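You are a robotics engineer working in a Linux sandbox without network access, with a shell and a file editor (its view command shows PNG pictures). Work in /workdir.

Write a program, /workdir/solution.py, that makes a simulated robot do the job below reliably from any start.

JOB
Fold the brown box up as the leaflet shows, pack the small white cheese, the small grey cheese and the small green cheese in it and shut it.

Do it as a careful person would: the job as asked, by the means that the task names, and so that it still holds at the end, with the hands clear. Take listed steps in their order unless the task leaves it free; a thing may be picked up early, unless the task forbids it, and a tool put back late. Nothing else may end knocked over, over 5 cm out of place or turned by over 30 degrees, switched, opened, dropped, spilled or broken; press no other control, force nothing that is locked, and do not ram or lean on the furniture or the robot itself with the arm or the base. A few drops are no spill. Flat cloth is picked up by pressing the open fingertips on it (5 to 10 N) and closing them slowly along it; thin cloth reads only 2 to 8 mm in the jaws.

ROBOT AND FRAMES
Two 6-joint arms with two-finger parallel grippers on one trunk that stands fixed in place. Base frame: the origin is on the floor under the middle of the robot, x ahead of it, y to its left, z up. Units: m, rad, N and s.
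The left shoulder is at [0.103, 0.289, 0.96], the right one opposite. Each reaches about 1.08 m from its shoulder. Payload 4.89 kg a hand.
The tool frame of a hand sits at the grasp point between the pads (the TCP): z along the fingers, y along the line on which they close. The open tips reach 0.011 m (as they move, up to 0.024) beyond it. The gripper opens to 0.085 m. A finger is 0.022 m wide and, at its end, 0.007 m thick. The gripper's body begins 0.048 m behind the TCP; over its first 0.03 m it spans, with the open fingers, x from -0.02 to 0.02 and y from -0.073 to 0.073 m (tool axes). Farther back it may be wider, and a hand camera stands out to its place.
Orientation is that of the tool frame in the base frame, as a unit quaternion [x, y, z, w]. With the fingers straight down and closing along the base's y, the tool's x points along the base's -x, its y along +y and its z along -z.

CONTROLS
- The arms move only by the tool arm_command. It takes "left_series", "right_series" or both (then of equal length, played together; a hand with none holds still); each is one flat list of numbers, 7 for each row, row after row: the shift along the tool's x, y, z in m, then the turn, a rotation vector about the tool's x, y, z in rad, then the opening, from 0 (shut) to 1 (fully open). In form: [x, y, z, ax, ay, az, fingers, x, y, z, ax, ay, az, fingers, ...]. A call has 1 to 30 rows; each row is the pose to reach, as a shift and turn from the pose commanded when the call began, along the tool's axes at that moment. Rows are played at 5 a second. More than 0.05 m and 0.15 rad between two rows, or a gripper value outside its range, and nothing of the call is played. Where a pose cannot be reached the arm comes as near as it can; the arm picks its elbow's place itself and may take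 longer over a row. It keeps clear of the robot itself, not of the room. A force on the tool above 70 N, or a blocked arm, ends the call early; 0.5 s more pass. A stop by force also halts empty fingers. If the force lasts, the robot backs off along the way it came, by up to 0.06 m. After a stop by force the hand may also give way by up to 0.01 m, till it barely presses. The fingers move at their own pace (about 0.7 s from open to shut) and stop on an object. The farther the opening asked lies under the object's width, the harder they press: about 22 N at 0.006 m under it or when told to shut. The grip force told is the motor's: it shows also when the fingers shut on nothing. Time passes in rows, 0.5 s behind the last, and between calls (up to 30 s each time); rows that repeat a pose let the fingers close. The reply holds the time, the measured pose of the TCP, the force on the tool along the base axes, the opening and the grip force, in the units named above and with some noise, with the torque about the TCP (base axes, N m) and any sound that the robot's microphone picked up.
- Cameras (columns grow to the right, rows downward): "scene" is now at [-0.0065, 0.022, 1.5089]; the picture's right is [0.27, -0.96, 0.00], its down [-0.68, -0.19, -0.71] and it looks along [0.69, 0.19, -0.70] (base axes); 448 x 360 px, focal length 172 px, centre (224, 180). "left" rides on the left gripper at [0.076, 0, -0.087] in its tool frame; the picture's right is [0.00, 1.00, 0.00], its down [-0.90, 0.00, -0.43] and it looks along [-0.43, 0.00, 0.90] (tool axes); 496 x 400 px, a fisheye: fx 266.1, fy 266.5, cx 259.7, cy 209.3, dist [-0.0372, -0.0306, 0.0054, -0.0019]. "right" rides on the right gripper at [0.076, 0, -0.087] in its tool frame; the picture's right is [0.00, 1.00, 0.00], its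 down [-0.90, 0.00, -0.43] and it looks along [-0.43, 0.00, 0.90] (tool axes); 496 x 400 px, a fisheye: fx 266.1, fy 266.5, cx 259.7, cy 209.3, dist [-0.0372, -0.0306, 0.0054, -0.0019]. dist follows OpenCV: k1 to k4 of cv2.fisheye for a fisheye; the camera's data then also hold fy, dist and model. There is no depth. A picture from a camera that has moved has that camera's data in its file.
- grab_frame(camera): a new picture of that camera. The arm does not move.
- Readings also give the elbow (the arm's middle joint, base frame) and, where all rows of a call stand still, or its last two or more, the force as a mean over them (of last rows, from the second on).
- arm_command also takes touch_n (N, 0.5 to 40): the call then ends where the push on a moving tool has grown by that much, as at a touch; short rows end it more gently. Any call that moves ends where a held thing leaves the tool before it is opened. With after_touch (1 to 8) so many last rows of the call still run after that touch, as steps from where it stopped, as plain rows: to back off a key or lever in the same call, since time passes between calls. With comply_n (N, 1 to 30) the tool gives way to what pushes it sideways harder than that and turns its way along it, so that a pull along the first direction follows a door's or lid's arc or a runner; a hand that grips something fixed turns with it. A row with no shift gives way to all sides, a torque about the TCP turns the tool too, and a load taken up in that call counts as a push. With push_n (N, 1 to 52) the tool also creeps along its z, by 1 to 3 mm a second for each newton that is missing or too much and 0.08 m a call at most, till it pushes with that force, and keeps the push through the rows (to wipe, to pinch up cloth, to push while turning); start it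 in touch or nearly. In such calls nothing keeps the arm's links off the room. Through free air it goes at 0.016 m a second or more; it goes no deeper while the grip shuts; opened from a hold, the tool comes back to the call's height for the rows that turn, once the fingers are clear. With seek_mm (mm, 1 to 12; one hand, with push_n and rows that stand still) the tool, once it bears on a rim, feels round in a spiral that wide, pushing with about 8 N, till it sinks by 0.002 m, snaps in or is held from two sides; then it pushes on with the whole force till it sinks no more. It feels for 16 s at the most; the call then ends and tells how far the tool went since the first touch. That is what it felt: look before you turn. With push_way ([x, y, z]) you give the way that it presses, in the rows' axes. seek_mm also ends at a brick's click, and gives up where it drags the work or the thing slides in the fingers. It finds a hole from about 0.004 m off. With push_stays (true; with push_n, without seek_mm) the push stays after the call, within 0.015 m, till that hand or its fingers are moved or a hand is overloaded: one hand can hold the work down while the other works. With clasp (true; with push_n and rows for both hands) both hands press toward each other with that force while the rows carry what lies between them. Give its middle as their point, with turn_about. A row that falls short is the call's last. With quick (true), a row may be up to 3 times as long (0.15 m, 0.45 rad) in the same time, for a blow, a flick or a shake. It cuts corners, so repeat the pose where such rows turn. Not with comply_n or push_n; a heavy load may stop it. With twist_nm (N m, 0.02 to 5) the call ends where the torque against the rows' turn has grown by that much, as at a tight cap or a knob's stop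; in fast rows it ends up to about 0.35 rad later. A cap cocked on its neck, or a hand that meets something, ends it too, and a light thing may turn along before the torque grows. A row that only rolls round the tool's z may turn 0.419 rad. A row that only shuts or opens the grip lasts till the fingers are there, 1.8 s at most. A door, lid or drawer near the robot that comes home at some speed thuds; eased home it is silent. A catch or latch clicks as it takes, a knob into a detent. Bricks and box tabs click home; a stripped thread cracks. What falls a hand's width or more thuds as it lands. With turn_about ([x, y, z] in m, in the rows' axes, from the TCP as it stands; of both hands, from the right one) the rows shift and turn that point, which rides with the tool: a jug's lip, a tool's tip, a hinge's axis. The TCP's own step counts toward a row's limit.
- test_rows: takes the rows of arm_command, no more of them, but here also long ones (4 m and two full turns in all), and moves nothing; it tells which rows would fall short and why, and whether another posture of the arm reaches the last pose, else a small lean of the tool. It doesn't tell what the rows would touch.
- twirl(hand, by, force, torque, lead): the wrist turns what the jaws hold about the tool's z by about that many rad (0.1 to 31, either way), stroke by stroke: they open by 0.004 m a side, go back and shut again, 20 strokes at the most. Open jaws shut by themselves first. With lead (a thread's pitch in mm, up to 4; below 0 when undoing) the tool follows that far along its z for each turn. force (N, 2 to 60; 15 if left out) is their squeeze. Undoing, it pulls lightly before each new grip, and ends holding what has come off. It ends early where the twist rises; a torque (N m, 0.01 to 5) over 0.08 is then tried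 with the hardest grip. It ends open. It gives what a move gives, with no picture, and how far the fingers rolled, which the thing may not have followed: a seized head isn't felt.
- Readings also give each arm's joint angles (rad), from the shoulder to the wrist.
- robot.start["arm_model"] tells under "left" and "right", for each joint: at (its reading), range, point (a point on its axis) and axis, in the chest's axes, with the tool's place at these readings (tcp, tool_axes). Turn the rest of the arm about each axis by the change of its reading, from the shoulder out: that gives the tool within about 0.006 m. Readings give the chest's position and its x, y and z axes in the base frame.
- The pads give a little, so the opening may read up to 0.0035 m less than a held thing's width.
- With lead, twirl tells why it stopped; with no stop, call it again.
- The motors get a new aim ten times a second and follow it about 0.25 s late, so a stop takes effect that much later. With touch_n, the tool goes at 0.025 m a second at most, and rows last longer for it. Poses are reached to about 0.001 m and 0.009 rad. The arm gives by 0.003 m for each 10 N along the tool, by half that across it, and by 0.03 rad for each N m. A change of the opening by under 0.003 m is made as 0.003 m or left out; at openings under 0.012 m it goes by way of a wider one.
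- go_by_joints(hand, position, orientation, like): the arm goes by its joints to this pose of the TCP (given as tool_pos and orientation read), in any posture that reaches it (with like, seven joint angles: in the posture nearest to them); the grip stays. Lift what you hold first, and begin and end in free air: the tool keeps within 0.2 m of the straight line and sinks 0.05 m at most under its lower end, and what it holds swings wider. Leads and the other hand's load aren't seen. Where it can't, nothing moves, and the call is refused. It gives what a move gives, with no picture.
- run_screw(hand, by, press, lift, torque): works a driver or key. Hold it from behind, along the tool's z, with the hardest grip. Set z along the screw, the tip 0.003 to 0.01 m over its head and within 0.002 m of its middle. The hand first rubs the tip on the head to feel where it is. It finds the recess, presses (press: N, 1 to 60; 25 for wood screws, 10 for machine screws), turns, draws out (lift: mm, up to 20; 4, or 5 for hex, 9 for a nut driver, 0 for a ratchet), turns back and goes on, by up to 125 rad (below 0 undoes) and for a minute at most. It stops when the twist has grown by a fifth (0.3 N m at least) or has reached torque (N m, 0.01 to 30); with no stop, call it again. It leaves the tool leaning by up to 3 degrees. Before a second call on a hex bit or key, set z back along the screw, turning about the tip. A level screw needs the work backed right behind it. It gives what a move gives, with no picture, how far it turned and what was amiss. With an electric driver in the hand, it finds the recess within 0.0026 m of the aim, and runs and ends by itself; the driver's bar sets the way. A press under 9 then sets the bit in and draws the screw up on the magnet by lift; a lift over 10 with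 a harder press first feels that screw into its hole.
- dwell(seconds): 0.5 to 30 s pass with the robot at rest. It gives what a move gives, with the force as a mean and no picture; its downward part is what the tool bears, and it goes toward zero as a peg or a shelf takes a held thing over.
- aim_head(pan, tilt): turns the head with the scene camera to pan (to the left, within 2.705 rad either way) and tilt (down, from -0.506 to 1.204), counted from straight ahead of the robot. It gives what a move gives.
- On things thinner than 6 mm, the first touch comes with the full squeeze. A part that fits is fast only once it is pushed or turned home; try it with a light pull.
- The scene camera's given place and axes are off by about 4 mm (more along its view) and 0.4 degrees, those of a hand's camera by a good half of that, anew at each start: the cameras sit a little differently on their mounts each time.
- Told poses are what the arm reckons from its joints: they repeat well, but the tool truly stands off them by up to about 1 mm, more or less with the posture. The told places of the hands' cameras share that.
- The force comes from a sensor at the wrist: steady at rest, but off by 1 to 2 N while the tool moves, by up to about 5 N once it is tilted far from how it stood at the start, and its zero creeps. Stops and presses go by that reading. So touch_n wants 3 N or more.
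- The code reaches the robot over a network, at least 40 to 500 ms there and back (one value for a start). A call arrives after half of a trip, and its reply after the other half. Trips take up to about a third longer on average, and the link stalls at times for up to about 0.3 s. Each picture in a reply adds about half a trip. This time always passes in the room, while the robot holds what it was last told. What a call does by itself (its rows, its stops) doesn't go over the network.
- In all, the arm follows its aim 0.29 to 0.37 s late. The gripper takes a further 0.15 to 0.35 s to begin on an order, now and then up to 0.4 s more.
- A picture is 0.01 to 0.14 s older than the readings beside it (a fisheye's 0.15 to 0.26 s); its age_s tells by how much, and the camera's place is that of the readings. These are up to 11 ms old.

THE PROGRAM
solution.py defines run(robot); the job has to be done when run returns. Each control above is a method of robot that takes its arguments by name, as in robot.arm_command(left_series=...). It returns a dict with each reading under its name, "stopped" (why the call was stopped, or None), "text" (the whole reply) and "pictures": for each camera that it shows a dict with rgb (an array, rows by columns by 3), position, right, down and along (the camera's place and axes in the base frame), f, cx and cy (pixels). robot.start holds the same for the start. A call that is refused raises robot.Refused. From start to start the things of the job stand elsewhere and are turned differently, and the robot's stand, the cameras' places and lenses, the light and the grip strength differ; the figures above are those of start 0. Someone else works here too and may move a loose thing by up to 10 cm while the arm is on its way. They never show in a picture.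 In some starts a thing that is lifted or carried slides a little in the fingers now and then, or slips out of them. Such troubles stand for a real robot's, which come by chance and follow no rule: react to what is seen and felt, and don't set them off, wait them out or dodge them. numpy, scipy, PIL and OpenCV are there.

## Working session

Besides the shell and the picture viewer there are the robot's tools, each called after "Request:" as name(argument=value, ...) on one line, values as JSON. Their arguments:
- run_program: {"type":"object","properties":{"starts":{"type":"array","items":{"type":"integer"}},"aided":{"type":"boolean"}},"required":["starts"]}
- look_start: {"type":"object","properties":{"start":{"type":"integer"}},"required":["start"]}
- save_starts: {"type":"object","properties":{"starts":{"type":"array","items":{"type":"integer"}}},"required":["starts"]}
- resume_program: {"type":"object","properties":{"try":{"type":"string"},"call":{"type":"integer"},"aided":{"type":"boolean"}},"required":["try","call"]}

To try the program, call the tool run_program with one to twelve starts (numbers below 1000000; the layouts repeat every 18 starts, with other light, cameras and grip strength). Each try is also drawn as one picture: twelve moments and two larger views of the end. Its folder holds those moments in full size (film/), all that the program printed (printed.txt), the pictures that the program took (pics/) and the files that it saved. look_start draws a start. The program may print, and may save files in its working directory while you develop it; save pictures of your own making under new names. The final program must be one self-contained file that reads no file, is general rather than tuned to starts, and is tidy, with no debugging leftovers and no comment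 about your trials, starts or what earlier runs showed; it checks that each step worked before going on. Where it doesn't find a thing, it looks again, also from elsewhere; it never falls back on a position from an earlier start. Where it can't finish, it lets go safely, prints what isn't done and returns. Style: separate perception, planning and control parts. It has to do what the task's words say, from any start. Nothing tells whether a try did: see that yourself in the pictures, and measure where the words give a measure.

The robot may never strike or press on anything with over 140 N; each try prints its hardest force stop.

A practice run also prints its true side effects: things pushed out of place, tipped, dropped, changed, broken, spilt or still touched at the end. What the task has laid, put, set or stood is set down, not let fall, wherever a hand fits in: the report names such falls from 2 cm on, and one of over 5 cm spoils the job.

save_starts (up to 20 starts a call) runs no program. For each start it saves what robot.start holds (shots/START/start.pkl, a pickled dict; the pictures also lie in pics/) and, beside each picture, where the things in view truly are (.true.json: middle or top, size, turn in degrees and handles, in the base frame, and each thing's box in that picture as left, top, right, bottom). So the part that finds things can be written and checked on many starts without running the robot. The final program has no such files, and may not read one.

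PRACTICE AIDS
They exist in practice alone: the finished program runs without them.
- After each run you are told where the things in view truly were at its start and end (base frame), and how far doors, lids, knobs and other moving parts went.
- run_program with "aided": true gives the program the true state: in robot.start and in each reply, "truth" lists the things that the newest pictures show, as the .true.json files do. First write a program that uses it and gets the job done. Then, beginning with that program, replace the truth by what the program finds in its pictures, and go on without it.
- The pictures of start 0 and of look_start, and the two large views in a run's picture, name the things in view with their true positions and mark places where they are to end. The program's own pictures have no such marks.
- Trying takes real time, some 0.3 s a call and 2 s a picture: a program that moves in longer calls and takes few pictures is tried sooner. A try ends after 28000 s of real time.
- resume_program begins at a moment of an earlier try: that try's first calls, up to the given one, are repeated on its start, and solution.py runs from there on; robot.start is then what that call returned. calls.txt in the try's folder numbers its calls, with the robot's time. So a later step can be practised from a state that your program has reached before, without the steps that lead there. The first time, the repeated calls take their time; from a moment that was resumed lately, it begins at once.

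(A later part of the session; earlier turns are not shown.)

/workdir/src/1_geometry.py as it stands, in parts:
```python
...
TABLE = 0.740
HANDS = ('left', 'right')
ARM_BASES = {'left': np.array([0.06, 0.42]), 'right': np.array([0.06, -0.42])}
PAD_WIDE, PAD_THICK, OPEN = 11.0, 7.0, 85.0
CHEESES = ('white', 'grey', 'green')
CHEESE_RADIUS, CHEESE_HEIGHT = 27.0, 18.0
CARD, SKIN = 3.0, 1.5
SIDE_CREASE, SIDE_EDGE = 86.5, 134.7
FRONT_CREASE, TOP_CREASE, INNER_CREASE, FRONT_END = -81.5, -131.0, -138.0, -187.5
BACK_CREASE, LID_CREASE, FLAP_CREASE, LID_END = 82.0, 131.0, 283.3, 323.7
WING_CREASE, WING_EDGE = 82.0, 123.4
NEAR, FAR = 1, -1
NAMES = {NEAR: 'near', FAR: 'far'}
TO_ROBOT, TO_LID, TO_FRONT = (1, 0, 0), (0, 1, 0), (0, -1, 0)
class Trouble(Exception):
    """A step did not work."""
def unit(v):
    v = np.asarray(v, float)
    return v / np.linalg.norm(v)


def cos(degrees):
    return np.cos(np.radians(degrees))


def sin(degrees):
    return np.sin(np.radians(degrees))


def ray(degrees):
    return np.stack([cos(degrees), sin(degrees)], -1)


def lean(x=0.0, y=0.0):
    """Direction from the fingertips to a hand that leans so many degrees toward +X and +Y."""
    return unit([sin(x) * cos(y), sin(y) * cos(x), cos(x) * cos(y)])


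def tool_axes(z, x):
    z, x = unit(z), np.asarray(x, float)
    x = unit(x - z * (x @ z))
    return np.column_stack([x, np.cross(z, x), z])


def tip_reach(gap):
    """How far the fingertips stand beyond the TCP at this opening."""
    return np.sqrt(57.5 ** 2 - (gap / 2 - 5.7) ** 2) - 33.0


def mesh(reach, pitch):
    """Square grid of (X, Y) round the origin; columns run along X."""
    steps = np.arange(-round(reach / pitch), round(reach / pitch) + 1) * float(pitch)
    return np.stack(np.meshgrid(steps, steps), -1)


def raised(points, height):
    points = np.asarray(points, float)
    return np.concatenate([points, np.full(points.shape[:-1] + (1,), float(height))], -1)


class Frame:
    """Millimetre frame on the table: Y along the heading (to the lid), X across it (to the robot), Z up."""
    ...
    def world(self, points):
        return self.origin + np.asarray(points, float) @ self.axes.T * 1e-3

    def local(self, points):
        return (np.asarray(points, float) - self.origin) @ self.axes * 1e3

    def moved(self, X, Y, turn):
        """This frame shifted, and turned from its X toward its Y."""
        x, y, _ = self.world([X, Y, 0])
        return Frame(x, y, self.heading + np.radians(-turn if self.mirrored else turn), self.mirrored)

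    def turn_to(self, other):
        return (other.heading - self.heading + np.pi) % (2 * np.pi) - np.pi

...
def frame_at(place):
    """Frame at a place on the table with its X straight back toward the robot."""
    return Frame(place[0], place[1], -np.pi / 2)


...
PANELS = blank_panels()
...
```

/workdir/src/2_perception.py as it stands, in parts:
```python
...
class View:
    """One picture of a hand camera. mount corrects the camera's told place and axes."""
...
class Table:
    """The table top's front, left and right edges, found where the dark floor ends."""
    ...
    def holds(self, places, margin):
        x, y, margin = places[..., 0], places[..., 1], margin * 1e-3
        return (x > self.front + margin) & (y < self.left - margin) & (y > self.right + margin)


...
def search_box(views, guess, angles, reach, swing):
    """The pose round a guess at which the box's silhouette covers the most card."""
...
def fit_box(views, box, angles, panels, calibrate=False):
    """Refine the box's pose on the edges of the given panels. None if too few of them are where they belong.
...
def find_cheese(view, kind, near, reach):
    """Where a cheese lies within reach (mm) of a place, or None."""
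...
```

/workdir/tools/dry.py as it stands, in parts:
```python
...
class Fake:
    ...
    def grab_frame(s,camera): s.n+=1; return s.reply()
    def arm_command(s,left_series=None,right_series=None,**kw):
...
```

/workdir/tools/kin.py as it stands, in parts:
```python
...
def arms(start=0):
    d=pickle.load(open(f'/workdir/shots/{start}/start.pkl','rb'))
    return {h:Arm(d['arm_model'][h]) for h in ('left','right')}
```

```bash
cd /workdir && grep -h ' edge ' runs/02[2-9]*/printed.txt runs/03*/printed.txt | cut -c1-110 | tail -22; grep -h -E 'nudged|clasped|carried|floor \|' runs/01[34]*/printed.txt runs/02[6-9]*/printed.txt runs/03*/printed.txt | cut -c1-200; cut -c1-220 runs/033_start14/printed.txt | head -12
```

```text
25.9 edge True True floor 0.2 out 49.4 |R(-146.9 -0.7 1.9) e(0.0 0.0 0.0) F(-0.3 -0.3 0.4) g0/26 |  B(1 1 1) -
56.0 edge True True floor -0.0 out 49.1 |L(146.6 0.2 -0.2) e(0.0 0.0 0.0) F(2.2 0.2 1.6) g0/22 | Ls=79 B(0 -0 
109.1 edge True True floor -0.1 out 48.3 |L(0.3 -189.8 -0.1) e(0.0 0.0 0.0) F(1.5 -0.9 1.3) g0/26 | Rs=76 Ls=7
209.8 edge True True floor 0.3 out 40.2 |R(-132.7 235.4 0.2) e(0.0 0.0 0.0) F(0.1 -0.4 0.6) g0/27 | Rs=92 Ls=8
232.8 edge True True floor 3.1 out 42.0 |R(134.5 234.3 3.1) e(0.0 0.0 0.0) F(-0.3 -0.2 1.6) g0/26 | Rs=92 Ls=8
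241.0 edge True True floor 2.3 out 45.0 |R(137.5 235.2 2.8) e(0.0 0.0 0.0) F(0.4 0.2 0.4) g0/26 | Rs=91 Ls=89 
249.4 edge True True floor 0.1 out 39.9 |R(132.4 235.2 0.6) e(0.0 0.0 0.0) F(0.7 0.7 0.7) g0/27 | Rs=91 Ls=89 
273.6 edge True True floor 0.2 out 39.2 |R(-0.3 331.7 0.3) e(0.0 0.0 0.0) F(-0.7 2.6 1.2) g0/26 | Rs=91 Ls=89 
214.1 edge True True floor 0.1 out 41.9 |R(-134.4 205.0 0.3) e(0.0 0.0 0.0) F(-0.1 -0.2 0.8) g0/27 | Rs=89 Ls=
245.8 edge True True floor -0.0 out 41.9 |R(134.4 205.0 0.1) e(0.0 0.0 0.0) F(2.0 0.3 0.8) g0/23 | Rs=89 Ls=89
270.0 edge True True floor 0.1 out 42.4 |R(-25.2 334.9 -0.0) e(0.0 0.0 0.0) F(-0.9 1.8 1.4) g0/23 | Rs=89 Ls=8
299.7 edge True True floor -0.0 out 201.7 |R(0.9 294.7 0.9) e(0.0 0.0 0.0) F(-0.1 1.0 0.9) g0/23 | Rs=89 Ls=89
300.1 edge True True floor -0.0 out 201.5 |R(1.1 294.5 1.2) e(0.0 0.0 0.0) F(-0.3 1.0 1.0) g0/23 | Rbe=93 flap
269.9 edge True True floor 0.2 out 40.3 |R(-25.0 334.6 -0.0) e(0.0 0.0 0.0) F(-0.8 1.6 1.6) g0/23 | Rbe=93 Rw=
5.1 floor |L(-0.0 -206.3 0.7) e(0.0 0.0 0.0) F(0.1 0.3 0.7) g85 |  B(-0 -0 1) 0,0
6.5 floor |R(0.0 339.9 1.0) e(0.0 0.0 0.0) F(0.0 0.2 1.2) g85 |  B(-0 -0 1) 0,0
8.0 clasped |L(-0.4 -199.5 0.7) e(-0.4 -2.4 0.6) F(0.8 -8.9 3.2) g85 |R(-0.3 333.4 0.9) e(-0.3 2.9 0.5) F(0.5 8.7 2.1) g85 |  B(-0 -1 2) 0,0
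10.3 carried |L(-0.6 -200.6 0.6) e(-0.6 -3.5 0.5) F(0.5 -9.7 2.2) g85 |R(-0.3 332.6 0.9) e(-0.3 2.1 0.5) F(-0.8 6.6 2.2) g85 |  B(-0 -2 2) 0,0
27.4 nudged |R(-140.2 1.4 20.2) e(-5.2 1.4 1.8) F(-16.6 0.1 1.7) g0/24 | Ls=24 B(2 1 1) -1,0
57.5 nudged |L(141.1 0.1 16.5) e(6.5 0.4 -1.7) F(19.1 -1.9 1.3) g0/23 | Rs=20 Ls=79 B(-3 1 1) 0,0
111.0 nudged |L(-0.4 -168.2 39.0) e(-0.4 -4.3 4.3) F(1.5 -10.9 7.8) g0/26 | Rs=76 Ls=76 Rfe=84 Lfe=83 wt=15 iw=39 B(-0 1 1) 0,0
211.3 nudged |R(-125.3 236.2 14.8) e(-3.7 1.2 -0.0) F(-15.0 2.9 0.4) g0/23 | Rs=92 Ls=89 Rbe=34 wt=79 iw=100 Lw=21 B(-1 -1 2) -2,0
234.3 nudged |R(123.8 235.1 17.8) e(0.6 0.3 0.2) F(0.7 -0.1 0.6) g0/27 | Rs=92 Ls=89 Rbe=34 fw=90 wt=78 iw=100 Lw=83 B(-2 -1 2) -2,0
242.5 nudged |R(124.5 234.9 16.4) e(0.3 -0.1 0.5) F(0.6 -0.1 0.1) g0/26 | Rs=91 Ls=89 Rbe=34 fw=90 wt=78 iw=100 Lw=83 B(1 -2 2) 0,0
250.9 nudged |R(124.5 237.3 9.9) e(6.5 2.1 -2.9) F(18.3 7.1 -0.3) g0/23 | Rs=91 Ls=89 Rbe=34 fw=90 wt=78 iw=100 Rw=14 Lw=83 B(4 -4 2) 3,0
275.1 nudged |R(0.6 328.0 15.5) e(0.6 7.4 1.0) F(2.1 17.7 3.3) g0/24 | Rs=91 Ls=89 Rbe=34 fw=90 wt=78 iw=101 flap=22 Lw=83 B(5 -4 2) 3,0
215.6 nudged |R(-129.2 205.0 18.0) e(-5.8 0.1 3.4) F(-17.7 0.6 2.8) g0/23 | Rs=89 Ls=89 Rfe=90 Rbe=93 Lbe=93 wt=79 iw=100 Lw=26 B(1 0 2) 0,0
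247.2 nudged |R(130.7 205.3 12.5) e(7.2 0.3 -2.0) F(19.9 0.5 0.9) g0/23 | Rs=89 Ls=89 Lfe=90 Rbe=93 Lbe=93 wt=79 iw=100 Rw=18 Lw=86 B(-0 -0 2) 0,0
271.5 nudged |R(-23.8 330.4 15.4) e(1.1 6.4 1.0) F(2.8 17.4 2.3) g0/23 | Rs=89 Ls=89 Lfe=90 Rbe=93 Lbe=93 wt=79 iw=100 flap=22 Rw=86 Lw=85 B(0 -2 2) 0,0
301.8 nudged |R(-0.1 262.4 106.2) e(-0.2 1.1 0.2) F(0.5 2.7 1.1) g0/23 | Rs=89 Ls=89 Rfe=90 Lfe=90 Lbe=92 fw=90 wt=78 iw=102 lid=15 flap=99 Rw=86 Lw=85 B(-0 -1 2) 0,0
302.6 nudged |R(0.1 225.1 147.8) e(0.2 -0.4 -0.8) F(0.3 1.7 0.4) g0/22 | Rbe=93 bw=25 lid=29 flap=99 Rw=86 Lw=85 B(-0 -1 2) 0,0
271.4 nudged |R(-24.1 329.8 16.5) e(0.9 6.3 1.6) F(1.9 15.9 2.8) g0/23 | Rbe=93 flap=24 Rw=86 Lw=85 B(0 -1 2) 0,0
288.5 under |R(-2.2 305.1 6.3) e(-2.0 7.9 11.3) F(3.2 14.8 25.3) g0/27 | Rbe=93 flap=50 Rw=86 Lw=85 B(1 0 2) 0,0
290.1 32 |R(0.4 265.1 102.5) e(0.5 0.3 0.1) F(0.7 2.2 0.4) g0/23 | Rbe=93 bw=19 lid=14 flap=51 Rw=86 Lw=85 B(1 0 2) 0,1
291.9 60 |R(0.9 191.3 166.1) e(1.0 0.8 0.0) F(1.1 1.9 1.2) g0/23 | Rbe=93 bw=31 lid=36 flap=51 Rw=86 Lw=85 B(1 0 2) 0,0
294.7 down |R(0.7 305.7 54.9) e(0.7 -0.3 0.6) F(1.1 0.7 0.9) g0/27 | Rbe=93 bw=8 lid=12 flap=49 Rw=86 Lw=85 B(1 0 1) 0,0
297.0 62 |R(1.4 171.8 146.2) e(1.5 0.2 0.7) F(0.5 1.3 -0.3) g0/23 | Rbe=93 bw=37 lid=32 flap=48 Rw=86 Lw=85 B(1 0 3) 0,1
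299.6 90 |R(2.2 92.7 170.0) e(2.3 0.2 0.9) F(-0.2 1.4 0.7) g0/23 | Rbe=93 bw=65 lid=34 flap=48 Rw=86 Lw=85 B(1 0 3) 0,1
300.9 lid 28 |R(2.1 35.7 158.1) e(2.2 0.0 -0.2) F(0.3 1.3 0.8) g0/23 | Rbe=93 bw=86 lid=33 flap=48 Rw=86 Lw=85 B(1 0 2) 0,0
307.3 back |R(1.5 232.7 92.0) e(1.4 0.4 -0.0) F(0.7 0.4 0.5) g0/27 | Rbe=93 bw=40 lid=14 flap=48 Rw=86 Lw=85 B(1 0 1) 0,0
318.3 30 |R(2.3 31.4 157.6) e(2.3 -0.0 0.5) F(0.2 1.1 1.0) g0/23 | Rbe=93 bw=91 lid=28 flap=48 Rw=86 Lw=85 B(0 0 2) 0,0
319.8 66 |R(1.8 -21.0 99.4) e(1.9 0.5 0.6) F(0.6 1.2 2.0) g0/23 | Rbe=93 bw=91 lid=64 flap=48 Rw=87 Lw=87 B(0 -1 1) 0,0
321.7 taken over |L(-0.2 -89.5 90.4) e(-0.2 -0.3 0.2) F(-1.0 1.1 3.2) g85/0 |R(2.0 -20.7 98.9) e(2.1 0.8 0.1) F(0.7 0.9 0.8) g0/27 | Rbe=93 bw=91 lid=66 flap=58 Rw=87 Lw=87 B(0 3 1) -1,0
324.0 behind |L(-0.1 -90.0 90.5) e(-0.1 -0.8 0.3) F(-0.2 -0.1 4.2) g85/0 |R(1.5 94.5 38.9) e(1.5 0.6 0.4) F(0.1 2.4 1.5) g85/0 | Rbe=93 bw=91 lid=65 flap=62 Rw=87 Lw=87 B(0 1 1) 0,0
```

```bash
cd /workdir && cat > src/3_planning.py <<'E'
# ---------------------------------------------------------------- planning

EASY_REACH, FULL_REACH, EASY_TILT = 0.93, 1.06, 12.0
SLIDING_AREA, FOLDING_AREA = ((-145, -225), (145, 360)), ((-175, -225), (175, 470))
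BOX_SPOTS = (((-38, -10), TO_ROBOT), ((38, -10), TO_ROBOT), ((0, 42), TO_FRONT), ((0, -38), TO_FRONT),
             ((-48, 14), TO_ROBOT), ((48, 14), TO_ROBOT), ((-48, -12), TO_ROBOT), ((48, -12), TO_ROBOT),
             ((-20, 45), TO_FRONT), ((20, 45), TO_FRONT), ((0, 0), TO_ROBOT))


def reach(hand, places):
    return np.linalg.norm(np.asarray(places)[..., :2] - ARM_BASES[hand], axis=-1)


def work_place(box, table):
    """Where the blank is folded: square to the robot, where both hands reach all of it."""
    x = np.clip(table.front + 0.16, 0.72, 0.75)
    if box.mirrored:
        return Frame(x, min(0.10, table.left - 0.35), np.pi / 2)
    return Frame(x, max(-0.10, table.right + 0.35), -np.pi / 2)


def slide(box, goal):
    """The frames, some 15 mm apart, that the blank passes on its way to the goal."""
    turn = box.turn_to(goal)
    count = int(np.ceil((np.linalg.norm(goal.origin - box.origin) + 0.33 * abs(turn)) / 0.015)) + 1
    return [Frame(*(box.origin + (goal.origin - box.origin) * t)[:2], box.heading + turn * t, box.mirrored)
            for t in np.linspace(0, 1, count + 1)]


def room(places, frames, area):
    """How far (mm) places on the table lie outside an area of each of the frames."""
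    spots = np.array([frame.local(raised(places, TABLE))[..., :2] for frame in frames])
    return np.linalg.norm(spots - np.clip(spots, *area), axis=-1).min(axis=0)


def out_of_way(places, box, goal, margin):
    return np.minimum(room(places, slide(box, goal), SLIDING_AREA),
                      room(places, [goal], FOLDING_AREA)) > CHEESE_RADIUS + margin


def next_shift(cheeses, box, goal, table, bare):
    """A cheese that is in the way or hard to reach, the hand to shift it and where to; None if all lie well."""
    for kind in sorted(cheeses, key=lambda kind: reach(box.front, cheeses[kind])):
        place = cheeses[kind]
        if out_of_way(place, box, goal, 0) and reach(box.front, place) < EASY_REACH:
            continue
        spots = (mesh(0.8, 0.01) + (table.front, 0)).reshape(-1, 2)
        spots = spots[table.holds(spots, 50) & (spots[:, 0] < table.front + 0.3)]
        for other in cheeses.keys() - {kind}:
            spots = spots[np.linalg.norm(spots - cheeses[other], axis=1) > 0.095]
        if reach(box.front, place) < FULL_REACH:
            hand, good = box.front, out_of_way(spots, box, goal, 15) & (reach(box.front, spots) < EASY_REACH - 0.02)
        elif reach(box.rear, place) < FULL_REACH:
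            hand, good = box.rear, (room(spots, [box], SLIDING_AREA) > 35) & (
                np.maximum(*(reach(hand, spots) for hand in HANDS)) < FULL_REACH - 0.05)
        else:
            raise Trouble(f'the {kind} cheese is out of reach')
        for spot in sorted(spots[good], key=lambda spot: np.linalg.norm(spot - place)):
            if bare(spot):
                return kind, hand, spot
        raise Trouble(f'there is no free place for the {kind} cheese')
    return None


def fingers_fit(place, camera, others):
    """Whether open fingers fit round a cheese, clear of the others, with the camera on this side."""
    fingers = place + np.outer((-0.04, 0.04), (-camera[1], camera[0]))
    return all(np.linalg.norm(fingers - other, axis=1).min() > (CHEESE_RADIUS + 9) * 1e-3 for other in others)


def grip_side(hand, place, others):
    """The side that the hand leans to at a cheese on the table: toward its arm, or as near to that as fits."""
    home = np.degrees(np.arctan2(*(ARM_BASES[hand] - place)[::-1]))
    sides = ray(home + np.array([0, 20, -20, 40, -40, 60, -60]))
    return next((side for side in sides if fingers_fit(place, side, others)), sides[0])


def grip_tilt(hand, *places):
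    return max(EASY_TILT, np.interp(reach(hand, places).max(), [0.88, 1.07], [0, 38]))


def cheese_pose(place, side, tilt, up, gap):
    """Jaws round a cheese, their lowest corner so far over the table, the hand tilted to its camera's side."""
    frame = frame_at(place)
    side = np.array([*side, 0]) @ frame.axes
    return frame.pose([0, 0, up] + sin(tilt) * (PAD_WIDE * UP - 6 * side), side * sin(tilt) + UP * cos(tilt), side, gap)


def box_spot(box, packed):
    """A free spot in the box and the side for the hand's camera there."""
    for spot, camera in BOX_SPOTS:
        place, side = box.world((*spot, 0))[:2], (box.axes @ camera)[:2]
        if fingers_fit(place, side, packed) and all(np.linalg.norm(place - other) > 0.057 for other in packed):
            return place, side
    raise Trouble('there is no room left in the box')


def in_box(place, box):
    return room(place, [box], ((-64, -56), (64, 60))) == 0


def lookout(hand, frame, point, camera=TO_ROBOT, tilt=6):
    """A pose from which the hand's camera looks down, drawn back toward its arm if that is needed."""
    tcp, axes, gap = frame.pose(point, np.array(camera) * sin(tilt) + UP * cos(tilt), camera, OPEN)
    tcp[:2] += (ARM_BASES[hand] - tcp[:2]) * max(0, 1 - 0.84 / reach(hand, tcp))
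    return tcp, axes, gap


def survey_poses(x, y):
    return {hand: lookout(hand, frame_at((x, way * y)), (0, 0, 240), tilt=12) for hand, way in zip(HANDS, (1, -1))}


def parking_pose(hand):
    return lookout(hand, frame_at(ARM_BASES[hand] + (0.45, 0)), (0, 0, 240))


def inspection_poses(box, camera=TO_ROBOT):
    shift = 20 * np.array(camera) + (0, 0, 215)
    return {box.front: lookout(box.front, box, shift + (0, -120, 0), camera),
            box.rear: lookout(box.rear, box, shift + (0, 200, 0), camera)}


def clasp_pose(box, hand, out, up):
    """Open jaws set across one end of the flat blank, so far out from its edge."""
    end, edge = (-1, FRONT_END) if hand == box.front else (1, LID_END)
    return box.pose((0, edge + end * out, up), lean(0, 4 * end), (0, -end, 0), OPEN, at=(PAD_WIDE, 0))


class Hinge:
    """A crease seen from its end: 'out' runs along the flat panel to its free edge, 'up' from the table."""

    def __init__(self, box, root, out, length, camera=TO_ROBOT):
        self.box, self.root, self.out = box, np.array(root, float), np.array(out, float)
        self.length, self.camera = length, camera
        self.leading = -self.out @ tool_axes(-UP, camera)[:, :2] * [PAD_WIDE, PAD_THICK]

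    def pose(self, out, up, tilt=0.0):
        """Shut fingers with their leading lower edge at (out, up), the hand tilted outward."""
        return self.box.pose(self.root + self.out * out + UP * up, self.out * sin(tilt) + UP * cos(tilt),
                             self.camera, at=self.leading)

    def spot(self, tip):
        """(out, up) of the leading lower edge of upright shut fingers with their tips at this point."""
        offset = self.box.local(tip) - self.root
        return offset @ self.out - abs(self.leading).sum(), offset[2]

    def shifted(self, out, up):
        return Hinge(self.box, self.root + self.out * out + UP * up, self.out, self.length, self.camera)


def pad_spot(length, angle, tilt, lever, squeeze, lap):
    """(out, up) of a tilted pad's lower edge that carries a panel first by its edge, then by its face."""
    under, flush = np.array([0, SKIN]) + SKIN * ray(angle - 90), 90 - tilt
    if angle < flush:
        return under + (length - squeeze) * ray(angle) - lap * ray(flush)
    return under + np.interp(angle, [flush, flush + 35], [length - lap, lever]) * ray(angle) - squeeze * ray(angle - 90)


def panel_pose(hinge, angle, lever, full_tilt):
    """Shut fingers that have swung a panel up to this angle."""
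    tilt = np.interp(angle, [30, 140], [0, full_tilt])
    out, up = pad_spot(hinge.length, angle, tilt, lever, np.interp(angle, [0, 25, 45, 65], [7, 6, 3, 1.5]),
                       np.interp(angle, [45, 75], [4, 8]))
    return hinge.pose(out, max(up, 0), tilt)


def ear_pose(box, side, end, upright, angle, clear=0, lift=0):
    """Shut fingers behind an ear at this angle, on a side that stands at the angle upright."""
    up, inward = np.array([side * cos(upright), 0, sin(upright)]), np.array([-side * sin(upright), 0, cos(upright)])
    out = np.array([0, end, 0])
    behind = sin(angle) * out - cos(angle) * inward
    stand = SKIN + abs(behind[:2]) @ [PAD_WIDE, PAD_THICK] + clear
    X, Y, Z = (side * SIDE_CREASE, end * 79, SKIN) + 10 * up + 37 * (cos(angle) * out + sin(angle) * inward) + stand * behind
    return box.pose((X, Y, max(Z, 12) + lift), lean(0, 5 * end))


def inner_wall_pose(hinge, angle, lever, down=0):
    """Shut fingers behind the inner wall; the narrow wall top next to it gives a little too."""
    out, up = (-3.5, SKIN) + 7 * ray(14) + lever * ray(angle) + SKIN * ray(angle - 90)
    return hinge.pose(out, up - down)


def wall_jaws(hinge, X, out, up, tilt, gap=OPEN, aside=0):
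    """Jaws across the front wall: the outer pad's lower edge at (out, up), the hand tilted outward and aside."""
    return hinge.box.pose(hinge.root + hinge.out * out + (X, 0, up), lean(aside, -tilt), TO_ROBOT, gap, at=(0, gap / 2))


def front_wall_pose(hinge, X, angle):
    """Open jaws whose outer finger has swung the front wall up to this angle."""
    tilt = np.interp(angle, [30, 90], [8, 25])
    spot = pad_spot(58, angle, tilt, 46, np.interp(angle, [25, 45, 65, 90], [6, 3, 1.5, 0]),
                    np.interp(angle, [45, 70], [3, 8]))
    return wall_jaws(hinge, X, *spot, tilt)


def on_lid(angle, along):
    """(Y, Z) on the outside of the lid, which points at this angle from the top of the upright back wall."""
    return (BACK_CREASE, 51) + along * ray(angle) + SKIN * ray(angle - 90)


def rear_jaws(box, spot, tilt, back=PAD_THICK):
    """Open jaws in line with the lid's swing, the tip of the leading finger at a spot (Y, Z)."""
    return box.pose((0, *spot), lean(0, tilt), TO_ROBOT, OPEN, at=(0, OPEN / 2 + back))


def lid_pusher(box, angle):
    """The rear jaws behind the open lid, which has swung to this angle about the back wall's foot."""
    return rear_jaws(box, (BACK_CREASE, 0) + 174 * ray(angle), np.interp(angle, [50, 90], [45, 35]))


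def lid_straddle(box, angle, slack=1):
    """The rear jaws astride the back corner: one finger presses the lid, the other backs the wall."""
    tilt = np.interp(angle, [150, 180], [35, 22])
    Y = BACK_CREASE + SKIN + slack - OPEN * cos(tilt)
    return rear_jaws(box, on_lid(angle, (BACK_CREASE - Y + SKIN * sin(angle)) / -cos(angle)), tilt, 0)


def front_jaws(box, Y, Z, tilt=33):
    """Open jaws side by side across the box, their leading lower edge at (Y, Z)."""
    return box.pose((0, Y, Z), lean(0, -tilt), TO_FRONT, OPEN, at=(-PAD_WIDE, 0))


def flap_guide(box, lid, flap, tilt, press):
    """The front jaws on the outside of the flap, with the lid and the flap at these angles."""
    spot = (BACK_CREASE, 51) + 152 * ray(lid) + 24 * ray(lid + flap) + (SKIN - press) * ray(lid + flap - 90)
    return front_jaws(box, *spot, tilt)


E
cat > src/4_control.py <<'E'
# ---------------------------------------------------------------- control

DOWN = np.diag([-1.0, 1.0, -1.0])
ROW_SHIFT, ROW_TURN, ROWS = 45.0, 0.122, 30
HOLDING_FORCE = 1.3


def to_wrist(axes):
    """Tilt (two numbers) and roll of a tool against straight down; blending these never winds the wrist up."""
    axis = np.cross(DOWN[:, 2], axes[:, 2])
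    tilt = axis * np.arctan2(np.linalg.norm(axis), -axes[2, 2]) / max(np.linalg.norm(axis), 1e-9)
    level = Rot.from_rotvec(-tilt).as_matrix() @ axes @ DOWN
    return np.array([tilt[0], tilt[1], np.arctan2(level[1, 0], level[0, 0])])


def from_wrist(wrist):
    return (Rot.from_rotvec([wrist[0], wrist[1], 0]) * Rot.from_rotvec([0, 0, wrist[2]])).as_matrix() @ DOWN


class Arms:
    """Moves the hands through poses (TCP, axes, opening in mm) and keeps the newest readings."""

    def __init__(self, robot):
        self.robot, self.reading, self.clicks = robot, robot.start, 0
        self.aim = {hand: (*self.measured(hand), min(OPEN, self.gap(hand))) for hand in HANDS}

    def measured(self, hand):
        return (np.array(self.reading[f'{hand}_tool_pos']),
                Rot.from_quat(self.reading[f'{hand}_orientation']).as_matrix())

    def gap(self, hand):
        return self.reading[f'{hand}_finger_gap'] * 1e3

    def grip_force(self, hand):
        return self.reading[f'{hand}_finger_force']

    def force(self, hand):
        return np.array(self.reading[f'{hand}_ft_force'])

    def tip(self, hand):
        tcp, axes = self.measured(hand)
        return tcp + axes[:, 2] * tip_reach(self.gap(hand)) * 1e-3

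    def resync(self, *hands):
        """Rows count from the commanded pose; with no load on a hand, that is the measured one."""
        for hand in hands:
            self.aim[hand] = (*self.measured(hand), self.aim[hand][2])

    def rows(self, paths, step):
        """Cut the hands' paths into rows that reach each of their poses together."""
        paths = {hand: [self.aim[hand], *(path if isinstance(path, list) else [path])] for hand, path in paths.items()}
        rows = {hand: [] for hand in paths}
        for k in range(1, max(map(len, paths.values()))):
            legs = {hand: (path[min(k - 1, len(path) - 1)], path[min(k, len(path) - 1)]) for hand, path in paths.items()}
            count = int(np.ceil(max(max(np.linalg.norm(b[0] - a[0]) * 1e3 / step,
                                        np.linalg.norm(to_wrist(b[1]) - to_wrist(a[1])) / ROW_TURN, 1)
                                    for a, b in legs.values())))
            for hand, (a, b) in legs.items():
                rows[hand] += [(a[0] + (b[0] - a[0]) * t, from_wrist(to_wrist(a[1]) * (1 - t) + to_wrist(b[1]) * t), b[2])
                               for t in np.arange(1, count + 1) / count]
        return rows

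    def series(self, hand, poses):
        start, axes, _ = self.aim[hand]
        return [float(value) for tcp, turned, gap in poses for value in (
            *(axes.T @ (tcp - start)), *Rot.from_matrix(axes.T @ turned).as_rotvec(), gap / OPEN)]

    def move(self, paths, step=ROW_SHIFT, **options):
        """Play a pose or a list of poses for each hand. True if the touch asked for ended the move."""
        rows = self.rows(paths, step)
        while any(rows.values()):
            self.reading = self.robot.arm_command(
                **{f'{hand}_series': self.series(hand, poses[:ROWS]) for hand, poses in rows.items()}, **options)
            self.clicks += self.reading['text'].count('click')
            self.aim.update({hand: poses[:ROWS][-1] for hand, poses in rows.items()})
            stopped = self.reading['stopped'] or ('out of reach' in self.reading['text'] and 'a pose is out of reach')
            if not stopped:
                rows = {hand: poses[ROWS:] for hand, poses in rows.items()}
                continue
            self.resync(*rows)
            if 'as much as was asked' in stopped:
                return True
            if 'left the tool' not in stopped:
                raise Trouble(stopped)
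            row = re.search(r'row (\d+)', stopped)
            rows = self.rows({hand: poses[int(row[1]) - 1 if row else -1:] for hand, poses in rows.items()}, step)
        return False

    def stay(self, hand, rows, gap=None, **options):
        tcp, axes, asked = self.aim[hand]
        self.move({hand: [(tcp, axes, asked if gap is None else gap)] * rows}, **options)

    def lift(self, hand, height):
        self.resync(hand)
        tcp, axes, gap = self.aim[hand]
        self.move({hand: (tcp + UP * height * 1e-3, axes, gap)})
        self.resync(hand)

    def withdraw(self, hand):
        """Let go of whatever the jaws hold and back the hand out along its fingers."""
        self.resync(hand)
        if self.grip_force(hand) > HOLDING_FORCE and self.gap(hand) > 2:
            self.stay(hand, 3, gap=min(OPEN, self.gap(hand) + 14))
        tcp, axes, gap = self.aim[hand]
        if tcp[2] < TABLE + 0.2:
            self.move({hand: (tcp + UP * 0.03 - axes[:, 2] * 0.08, axes, gap)})
        self.resync(hand)

    def dwell(self, seconds):
        self.reading = self.robot.dwell(seconds=seconds)
        self.clicks += self.reading['text'].count('click')


def hold_down(arms, box, hand, spot, body, camera, force):
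    """Press the card onto the table with shut fingers; the push stays until the hand is moved."""
    arms.move({hand: [box.pose((*spot, up), body, camera) for up in (90, 12)]})
    arms.resync(hand)
    arms.move({hand: box.pose((*spot, -3), body, camera)}, touch_n=4)
    way = unit([*0.2 * unit(ARM_BASES[hand] - arms.tip(hand)[:2]), -1])
    arms.stay(hand, 6, push_n=force, push_stays=True, push_way=(way @ arms.aim[hand][1]).tolist())


def slide_blank(arms, box, goal):
    """Clasp the flat blank between its ends and slide it over the table."""
    arms.move({hand: [clasp_pose(box, hand, 9, up) for up in (70, 9)] for hand in HANDS})
    arms.resync(*HANDS)
    floor = {}
    for hand in HANDS:
        arms.move({hand: clasp_pose(box, hand, 9, -3)}, touch_n=3)
        floor[hand] = box.local(arms.tip(hand))[2]
    free = arms.force(box.rear) - arms.force(box.front)
    arms.move({hand: [clasp_pose(box, hand, out, floor[hand]) for out in (7, -2.8)] for hand in HANDS}, step=5)
    clasped = (arms.force(box.rear) - arms.force(box.front) - free) @ box.axes[:, 1] > 5
    if not clasped:
        raise Trouble('the blank is not between the hands')
    arms.move({hand: [clasp_pose(frame, hand, -2.8, floor[hand]) for frame in slide(box, goal)] for hand in HANDS})
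    arms.move({hand: [clasp_pose(goal, hand, 9, floor[hand] + up) for up in (1, 90)] for hand in HANDS})


def feel_hinge(arms, hand, hinge):
    """The hinge as it truly lies, found by touching the table and then the flat panel's free edge."""
    arms.move({hand: [hinge.pose(hinge.length + 7, up) for up in (75, 8)]})
    arms.resync(hand)
    arms.move({hand: hinge.pose(hinge.length + 7, -2.5)}, touch_n=3)
    floor = hinge.spot(arms.tip(hand))[1]
    arms.move({hand: hinge.pose(hinge.length + 6, floor + 0.3)})
    if not arms.move({hand: hinge.pose(hinge.length - 7, floor + 0.3)}, touch_n=4):
        raise Trouble('the edge of the card is not where it was seen')
    return hinge.shifted(hinge.spot(arms.tip(hand))[0] - hinge.length, floor)


def pry(arms, hand, hinge, angles=(13, 27)):
    """Lift a flat panel a little by friction on its edge, so that it stays off the table. Gives the felt hinge."""
    for squeeze in (8, 10, 12):
        felt, radius = feel_hinge(arms, hand, hinge), hinge.length - squeeze
        arms.move({hand: [felt.pose(radius, -0.6)] + [felt.pose(*radius * ray(angle)) for angle in angles]})
        pressed = arms.force(hand)
        arms.move({hand: [felt.pose(felt.length + 5, up) for up in (16, 1)]})
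        if (pressed - arms.force(hand)) @ hinge.box.axes @ hinge.out > 3:
            return felt
    raise Trouble('the card does not lift')


def raise_panel(arms, hand, hinge, flat, top, lever, tilt, seconds):
    """Swing a panel up to the angle top, keep it there for a moment, and let it spring back."""
    if flat:
        hinge = pry(arms, hand, hinge)
    else:
        arms.move({hand: [hinge.pose(hinge.length + 7, up) for up in (75, 3)]})
    angles = (5, 18, 31, 44, 54, 62, *range(70, top - 5, 12), top)
    arms.move({hand: [panel_pose(hinge, angle, lever, tilt) for angle in angles]})
    if seconds:
        arms.dwell(seconds)
    arms.move({hand: [panel_pose(hinge, angle, lever, tilt) for angle in (top - 20, top - 40)]
               + [hinge.pose(34, up, tilt) for up in (35, 90)]})


def raise_side(arms, box, side, flat):
    if side == FAR:
        hand, holder, Y, tilt, hold = box.rear, box.front, 25, 8, ((58, 25), lean(30), TO_ROBOT)
    else:
        hand, holder, Y, tilt, hold = box.front, box.rear, 0, 25, ((-42, 10), lean(-4, 22), (1, 1.2, 0))
    hinge = Hinge(box, (side * SIDE_CREASE, Y, 0), (side, 0, 0), SIDE_EDGE - SIDE_CREASE)
    arms.move({hand: hinge.pose(55, 90), holder: box.pose((*hold[0], 90), *hold[1:])})
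    hold_down(arms, box, holder, *hold, 35)
    raise_panel(arms, hand, hinge, flat, 146, 33, tilt, 4)
    arms.lift(holder, 85)


def fold_ears(arms, box, end, upright, top):
    """Sweep both ears of one end inward, past square, while the other hand holds the base."""
    hand, holder = (box.rear, box.front) if end > 0 else (box.front, box.rear)
    hold = (0, -end * 38), lean(0, -end * 22), (0, -end, 0)
    arms.move({hand: ear_pose(box, NEAR, end, upright, 0, 30, 80), holder: box.pose((*hold[0], 100), *hold[1:])})
    hold_down(arms, box, holder, *hold, 35)
    for side in (NEAR, FAR):
        def ear(*where):
            return ear_pose(box, side, end, upright, *where)

        arms.move({hand: [ear(0, 30, 65), ear(0, 30), *map(ear, range(0, 91, 15)), *map(ear, np.linspace(105, top, 5))]})
        arms.dwell(3)
        arms.move({hand: [*map(ear, (top - 25, top - 50, 70, 50)), ear(50, 0, 60)]})
    arms.lift(holder, 85)


def crease_inner_wall(arms, box):
    """Break the inner wall's crease while the front wall still lies flat. Gives the felt hinge of the front wall."""
    hand, top = box.front, 145
    hinge = pry(arms, hand, Hinge(box, (0, -134.5, 0), TO_FRONT, 50.5), (14, 28, 42, 55))
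    arms.move({hand: [inner_wall_pose(hinge, angle, np.interp(angle, [30, 90], [42, 45]), 10) for angle in range(15, 91, 15)]
               + [inner_wall_pose(hinge, angle, 35) for angle in (100, 115, 130, top)]})
    arms.dwell(3)
    arms.move({hand: [inner_wall_pose(hinge, *way) for way in ((120, 42), (85, 48), (60, 52), (62, 90))]})
    return hinge.shifted(-53, 0)


def roll_front(arms, box, angles):
    """Raise the front wall, roll the inner wall over the ears and press its tabs into their slots."""
    hand, holder, X = box.front, box.rear, 40
    hinge = Hinge(box, (0, FRONT_CREASE, 0), TO_FRONT, 58)
    hold = (0, 40), lean(0, 22), TO_LID
    arms.move({hand: hinge.pose(110, 100), holder: box.pose((*hold[0], 100), *hold[1:])})
    hold_down(arms, box, holder, *hold, 35)
    if angles.get('inner wall', 0) < 30:
        hinge = crease_inner_wall(arms, box)
    if angles.get('front wall', 0) < 20:
        arms.move({hand: [wall_jaws(hinge, X, 74, 80, 8)] * 3 + [wall_jaws(hinge, X, 70, 1, 8)]})
        arms.move({hand: [wall_jaws(hinge, X, *52 * ray(angle), 8) for angle in (0, 13, 27)]})
    else:
        arms.move({hand: [wall_jaws(hinge, X, 62, 100, 8)] * 3 + [wall_jaws(hinge, X, 60, 25, 8)]})
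    arms.move({hand: [front_wall_pose(hinge, X, angle) for angle in (40, 50, 60, 70, 80, 89)]})
    arms.move({hand: [wall_jaws(hinge, X, 2, 48, 38, gap) for gap in (85, 70, 52, 34, 34, 34, 34)]})
    arms.move({hand: [wall_jaws(hinge, X, 2, up, tilt, 34, aside)
                      for up, tilt, aside in ((46, 15, 0), (44, 0, 8), (34, 0, 15), (23, 0, 15))]})
    for gap in (25, 16, 8):
        arms.move({hand: [wall_jaws(hinge, X, 2, 21, 0, gap, 15)] * 3})
    arms.lift(holder, 85)
    press_wall_top(arms, hinge, holder)
    arms.stay(hand, 3, gap=30)
    arms.lift(hand, 85)


def press_wall_top(arms, hinge, hand):
    def over(up, out=-3.5, tilt=0):
        return hinge.box.pose(hinge.root + hinge.out * out + (-42, 0, up), lean(-12, tilt), TO_LID)

    arms.move({hand: [over(95, -80, 10), over(75), over(62)]})
    arms.resync(hand)
    arms.move({hand: over(45)}, touch_n=5)
    for force in (25, 40, 50):
        arms.stay(hand, 6, push_n=force)
    arms.lift(hand, 60)
    arms.move({hand: over(110, -140, 10)})


def lid_hold(side):
    """Where and how the front hand holds the flat lid down, away from the wing on this side."""
    return ((42, 195), lean(14, -28), TO_FRONT) if side == FAR else ((-38, 195), lean(8, -34), TO_FRONT)


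def raise_lid_edge(arms, box, hinge, hold, flat, top, tilt, seconds):
    arms.move({box.rear: hinge.pose(hinge.length + 30, 120), box.front: box.pose((hold[0][0], 60, 130), *hold[1:])})
    hold_down(arms, box, box.front, *hold, 40)
    raise_panel(arms, box.rear, hinge, flat, top, 28, tilt, seconds)
    arms.lift(box.front, 85)


def raise_wing(arms, box, side, flat):
    hinge = Hinge(box, (side * WING_CREASE, 205, 0), (side, 0, 0), WING_EDGE - WING_CREASE)
    raise_lid_edge(arms, box, hinge, lid_hold(side), flat, 153, 8 if side == FAR else 15, 4)


def raise_flap(arms, box, flat):
    """Crease the flap only lightly: its spring against the front wall is what keeps the lid shut."""
    hinge = Hinge(box, (-25, FLAP_CREASE, 0), TO_LID, LID_END - FLAP_CREASE, TO_LID)
    raise_lid_edge(arms, box, hinge, lid_hold(NEAR), flat, 102, 10, 0)


def raise_back(arms, box, flat):
    """Swing back wall and lid up, first by the flap and then by the lid, while the front wall is held."""
    hand, hinge = box.rear, Hinge(box, (0, BACK_CREASE, 0), TO_LID, 0, TO_LID)

    def swing(radius, angle):
        return hinge.pose(*radius * ray(angle), np.interp(angle, [50, 90], [45, 15]))

    def bend(angle):
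        return hinge.pose(*on_lid(angle, 124) - (BACK_CREASE, 0), 15)

    arms.move({box.front: [box.pose((0, -78, up), gap=30) for up in (95, 27)], hand: hinge.pose(255, 110, 35)})
    arms.stay(box.front, 4, gap=5)
    if arms.grip_force(box.front) < 5:
        raise Trouble('the front wall is not in the jaws')
    if flat:
        arms.move({hand: [hinge.pose(250, 22, 35), hinge.pose(232, 15, 35)] + [
            hinge.pose(*radius * ray(angle), 35) for radius, angle in
            ((215, 4), (214, 10), (212, 18), (209, 26), (206, 34), (204, 42), (201, 51), (199, 60))]})
        arms.move({hand: [swing(*way) for way in ((205, 48), (212, 36), (218, 24))]})
    arms.move({hand: [swing(230, 14)] + [swing(172, angle) for angle in (14, 26, 38, 50, 62, 76, 90)] + [bend(102), bend(118)]})
    arms.dwell(3)
    arms.move({hand: [bend(100), bend(90)] + [swing(174, angle) for angle in (75, 60, 45, 35)] + [swing(230, 28)]})
    arms.stay(box.front, 3, gap=40)
    arms.lift(box.front, 85)


def shut_lid(arms, box):
    """Swing the lid over, guide its flap in behind the front wall and press it home."""
    front, rear = box.front, box.rear
    arms.move({front: front_jaws(box, -100, 110), rear: lid_pusher(box, 35)})
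    arms.move({front: [front_jaws(box, -100, 32), front_jaws(box, -83, 32)]})
    arms.move({rear: [lid_pusher(box, angle) for angle in (50, 62, 76, 90)]
               + [rear_jaws(box, on_lid(*way), 35) for way in ((105, 116), (120, 102))]})
    arms.move({rear: [rear_jaws(box, on_lid(*way), 35) for way in ((132, 92), (143, 82))]
               + [lid_straddle(box, 153, 9), lid_straddle(box, 155)]})
    arms.move({front: [front_jaws(box, -125, 40), front_jaws(box, -125, 105), flap_guide(box, 155, 50, 33, -8)]})
    for lid, *flap in ((157, 58, 33, 0), (160, 72, 25, 1), (160, 90, 15, 2), (160, 104, 10, 3), (165, 100, 10, 3),
                       (168.5, 96, 10, 3)):
        arms.move({front: flap_guide(box, lid, *flap), rear: lid_straddle(box, lid - 1)})
    arms.move({rear: [lid_straddle(box, angle) for angle in (171, 172.5, 174)]})
    arms.move({front: [front_jaws(box, -80, 60, 10), front_jaws(box, -100, 70, 10)]})
    arms.move({rear: [lid_straddle(box, angle) for angle in (176, 178, 180, 182)]})
    arms.dwell(6)
    arms.move({rear: [lid_straddle(box, *way) for way in ((181, 5), (176, 6), (170, 8))]})
    arms.lift(rear, 90)


def grip_cheese(arms, hand, place, side, tilt):
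    """Close the jaws on a cheese in small steps, no harder than it takes to carry it."""
    arms.move({hand: cheese_pose(place, side, tilt, 28, 76)})
    arms.move({hand: cheese_pose(place, side, tilt, 2.5, 76)}, touch_n=4)
    if arms.tip(hand)[2] > TABLE + (PAD_WIDE * sin(tilt) + 10) * 1e-3:
        raise Trouble('the fingers met something beside the cheese')
    for gap in (57, 54, 51, 48):
        arms.stay(hand, 3, gap=gap)
        if arms.grip_force(hand) > HOLDING_FORCE:
            return gap
    raise Trouble('the jaws closed on nothing')


def carry_cheese(arms, hand, place, side, target, target_side, tilt, height):
    """Pick a cheese up, carry it at a height and set it down."""
    gap = grip_cheese(arms, hand, place, side, tilt)
    arms.move({hand: [cheese_pose(place, side, tilt, height, gap), cheese_pose(target, target_side, tilt, height, gap)]})
    if arms.grip_force(hand) < HOLDING_FORCE / 2:
        raise Trouble('the cheese slipped out of the jaws')
    arms.move({hand: cheese_pose(target, target_side, tilt, 22, gap)})
    arms.move({hand: cheese_pose(target, target_side, tilt, 0, gap)}, touch_n=3)
    arms.stay(hand, 3, gap=63)
    arms.lift(hand, 80)


E
cat > src/5_job.py <<'E'
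# ---------------------------------------------------------------- the job

TRIES = 4
SURVEY_STATIONS = ((0.66, 0.2), (0.80, 0.17), (0.72, 0.36), (0.80, 0.30), (0.70, 0.13))
LOCKED = {'front wall': 90, 'wall top': 80, 'inner wall': 100, 'near side': 88, 'far side': 88,
          'near front ear': 90, 'far front ear': 90}
SHUT = {'back wall': 88, 'lid': 92, 'flap': 88}


class Job:
    """Keeps what is known of the box and the cheeses, and does each step until it is seen to have worked."""

    def __init__(self, robot):
        self.robot, self.arms = robot, Arms(robot)
        self.mounts = {hand: np.zeros(6) for hand in HANDS}
        self.table = self.box = None
        self.views, self.overview = [], []
        self.angles, self.cheeses, self.packed, self.empty_places = {}, {}, {}, []

    def look(self, poses):
        self.arms.move({hand: [pose] * 4 for hand, pose in poses.items()})
        self.views = [View(hand, self.robot.grab_frame(camera=hand)['pictures'][hand], self.mounts[hand], self.table)
                      for hand in poses]
        return self.views

    def attempt(self, action, *arguments):
        """Do an action. If it goes wrong, say so and take the hands away."""
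        try:
            action(*arguments)
            return True
        except (Trouble, self.robot.Refused) as trouble:
            print(f'{action.__name__}: {trouble}')
            self.let_go()
            return False

    def let_go(self):
        for hand in HANDS:
            try:
                self.arms.withdraw(hand)
            except (Trouble, self.robot.Refused) as trouble:
                print(f'the {hand} hand could not back off: {trouble}')

    def find_things(self):
        self.overview = self.look(survey_poses(*SURVEY_STATIONS[0]))
        self.table = Table(self.overview)
        for view in self.overview:
            view.table = self.table
        self.overview = self.overview + self.look(survey_poses(*SURVEY_STATIONS[1]))
        self.spot_cheeses(self.overview)
        box = search_box(self.overview, frame_at((self.table.front + 0.2, -0.1)), {}, 320, 180)
        self.box = Frame(box.x, box.y, box.heading)
        self.find_cheeses()

    def spot_cheeses(self, views):
        for kind in set(CHEESES) - self.cheeses.keys() - self.packed.keys():
            taken = [*self.cheeses.values(), *self.packed.values(), *self.empty_places]
            place = find_cheese(views, kind, np.array([self.table.front + 0.25, 0]), 600, taken)
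            if place is not None:
                self.cheeses[kind] = place

    def find_cheeses(self):
        """Look from one place after another until every cheese is found."""
        for station in (*SURVEY_STATIONS, None):
            missing = set(CHEESES) - self.cheeses.keys() - self.packed.keys()
            if not missing:
                return
            if station:
                self.spot_cheeses(self.look(survey_poses(*station)))
        raise Trouble(f'no {" or ".join(sorted(missing))} cheese is to be seen')

    def locate_box(self, unsure=()):
        """Fit the box's pose anew, leaving out the panels whose angles are unsure."""
        panels = [name for name in PANELS if name not in unsure and (
            not self.angles.get(name) or self.angles.get('front wall') == 90 and name in LOCKED)]
        for _ in range(TRIES):
            poses = inspection_poses(self.box)
            if self.angles.get('back wall', 0) > 20 and self.angles.get('lid', 0) < 70:
                del poses[self.box.rear]
            box = fit_box(self.look(poses), self.box, self.angles, panels)
            if box is not None:
                self.box = box
                return
            self.box = search_box(self.views, self.box, self.angles, 140, 30)
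        raise Trouble('the box is not to be seen')

    def calibrate(self):
        """Correct the cameras' mounts on the flat blank, seen with the hands rolled three ways."""
        views = [view for camera in (TO_LID, TO_FRONT, TO_ROBOT) for view in self.look(inspection_poses(self.box, camera))]
        box = fit_box(views, self.box, {}, PANELS, calibrate=True)
        if box is None:
            for mount in self.mounts.values():
                mount[:] = 0
            self.locate_box()
        else:
            self.box = box

    def aim_at_cheese(self, hand, kind, tilt):
        """Look at a cheese from close by. Gives its place and the side to take it from."""
        expected = self.cheeses.pop(kind)
        others = [*self.cheeses.values(), *self.packed.values()]
        place = find_cheese(self.look({hand: cheese_pose(expected, grip_side(hand, expected, others), tilt, 95, OPEN)}),
                            kind, expected, 130, others)
        if place is None:
            self.empty_places.append(expected)
            raise Trouble(f'the {kind} cheese is not where it was seen')
        self.cheeses[kind] = place
        if np.linalg.norm(place - expected) > 0.03:
            raise Trouble(f'the {kind} cheese has moved')
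        return place, grip_side(hand, place, others)

    def shift_cheese(self, kind, hand, target):
        idle = HANDS[hand == HANDS[0]]
        tilt = grip_tilt(hand, self.cheeses[kind], target)
        self.arms.move({idle: parking_pose(idle)})
        place, side = self.aim_at_cheese(hand, kind, tilt)
        del self.cheeses[kind]
        carry_cheese(self.arms, hand, place, side, target, grip_side(hand, target, self.cheeses.values()), tilt, 28)
        self.cheeses[kind] = target

    def make_room(self, goal):
        """Shift the cheeses out of the blank's way and into easy reach of the hand that packs."""
        for _ in range(3 * TRIES):
            self.find_cheeses()
            shift = next_shift(self.cheeses, self.box, goal, self.table, lambda spot: is_bare(self.overview, spot))
            if shift is None:
                return
            self.attempt(self.shift_cheese, *shift)
        raise Trouble('the cheeses cannot be moved out of the way')

    def lay_out(self):
        """Bring the flat blank to the place where it is folded."""
        goal = work_place(self.box, self.table)
        for _ in range(TRIES):
            self.make_room(goal)
            seen = self.box
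            self.locate_box()
            if np.linalg.norm(self.box.origin - seen.origin) > 0.02:
                continue
            self.attempt(slide_blank, self.arms, self.box, goal)
            self.box = goal
            self.locate_box()
            if np.linalg.norm(self.box.origin - goal.origin) < 0.01 and abs(self.box.turn_to(goal)) < 0.05:
                return self.calibrate()
        raise Trouble('the blank cannot be slid into place')

    def fold(self, action, expected, least):
        """Repeat an action until the creases named in least are seen to stand at those angles or more."""
        for _ in range(TRIES):
            self.attempt(action)
            self.angles.update(expected)
            self.locate_box(unsure=expected)
            seen = {name: likeliest(self.views, self.box, self.angles, [{name: angle} for angle in range(0, 101, 5)])[name]
                    for name in least}
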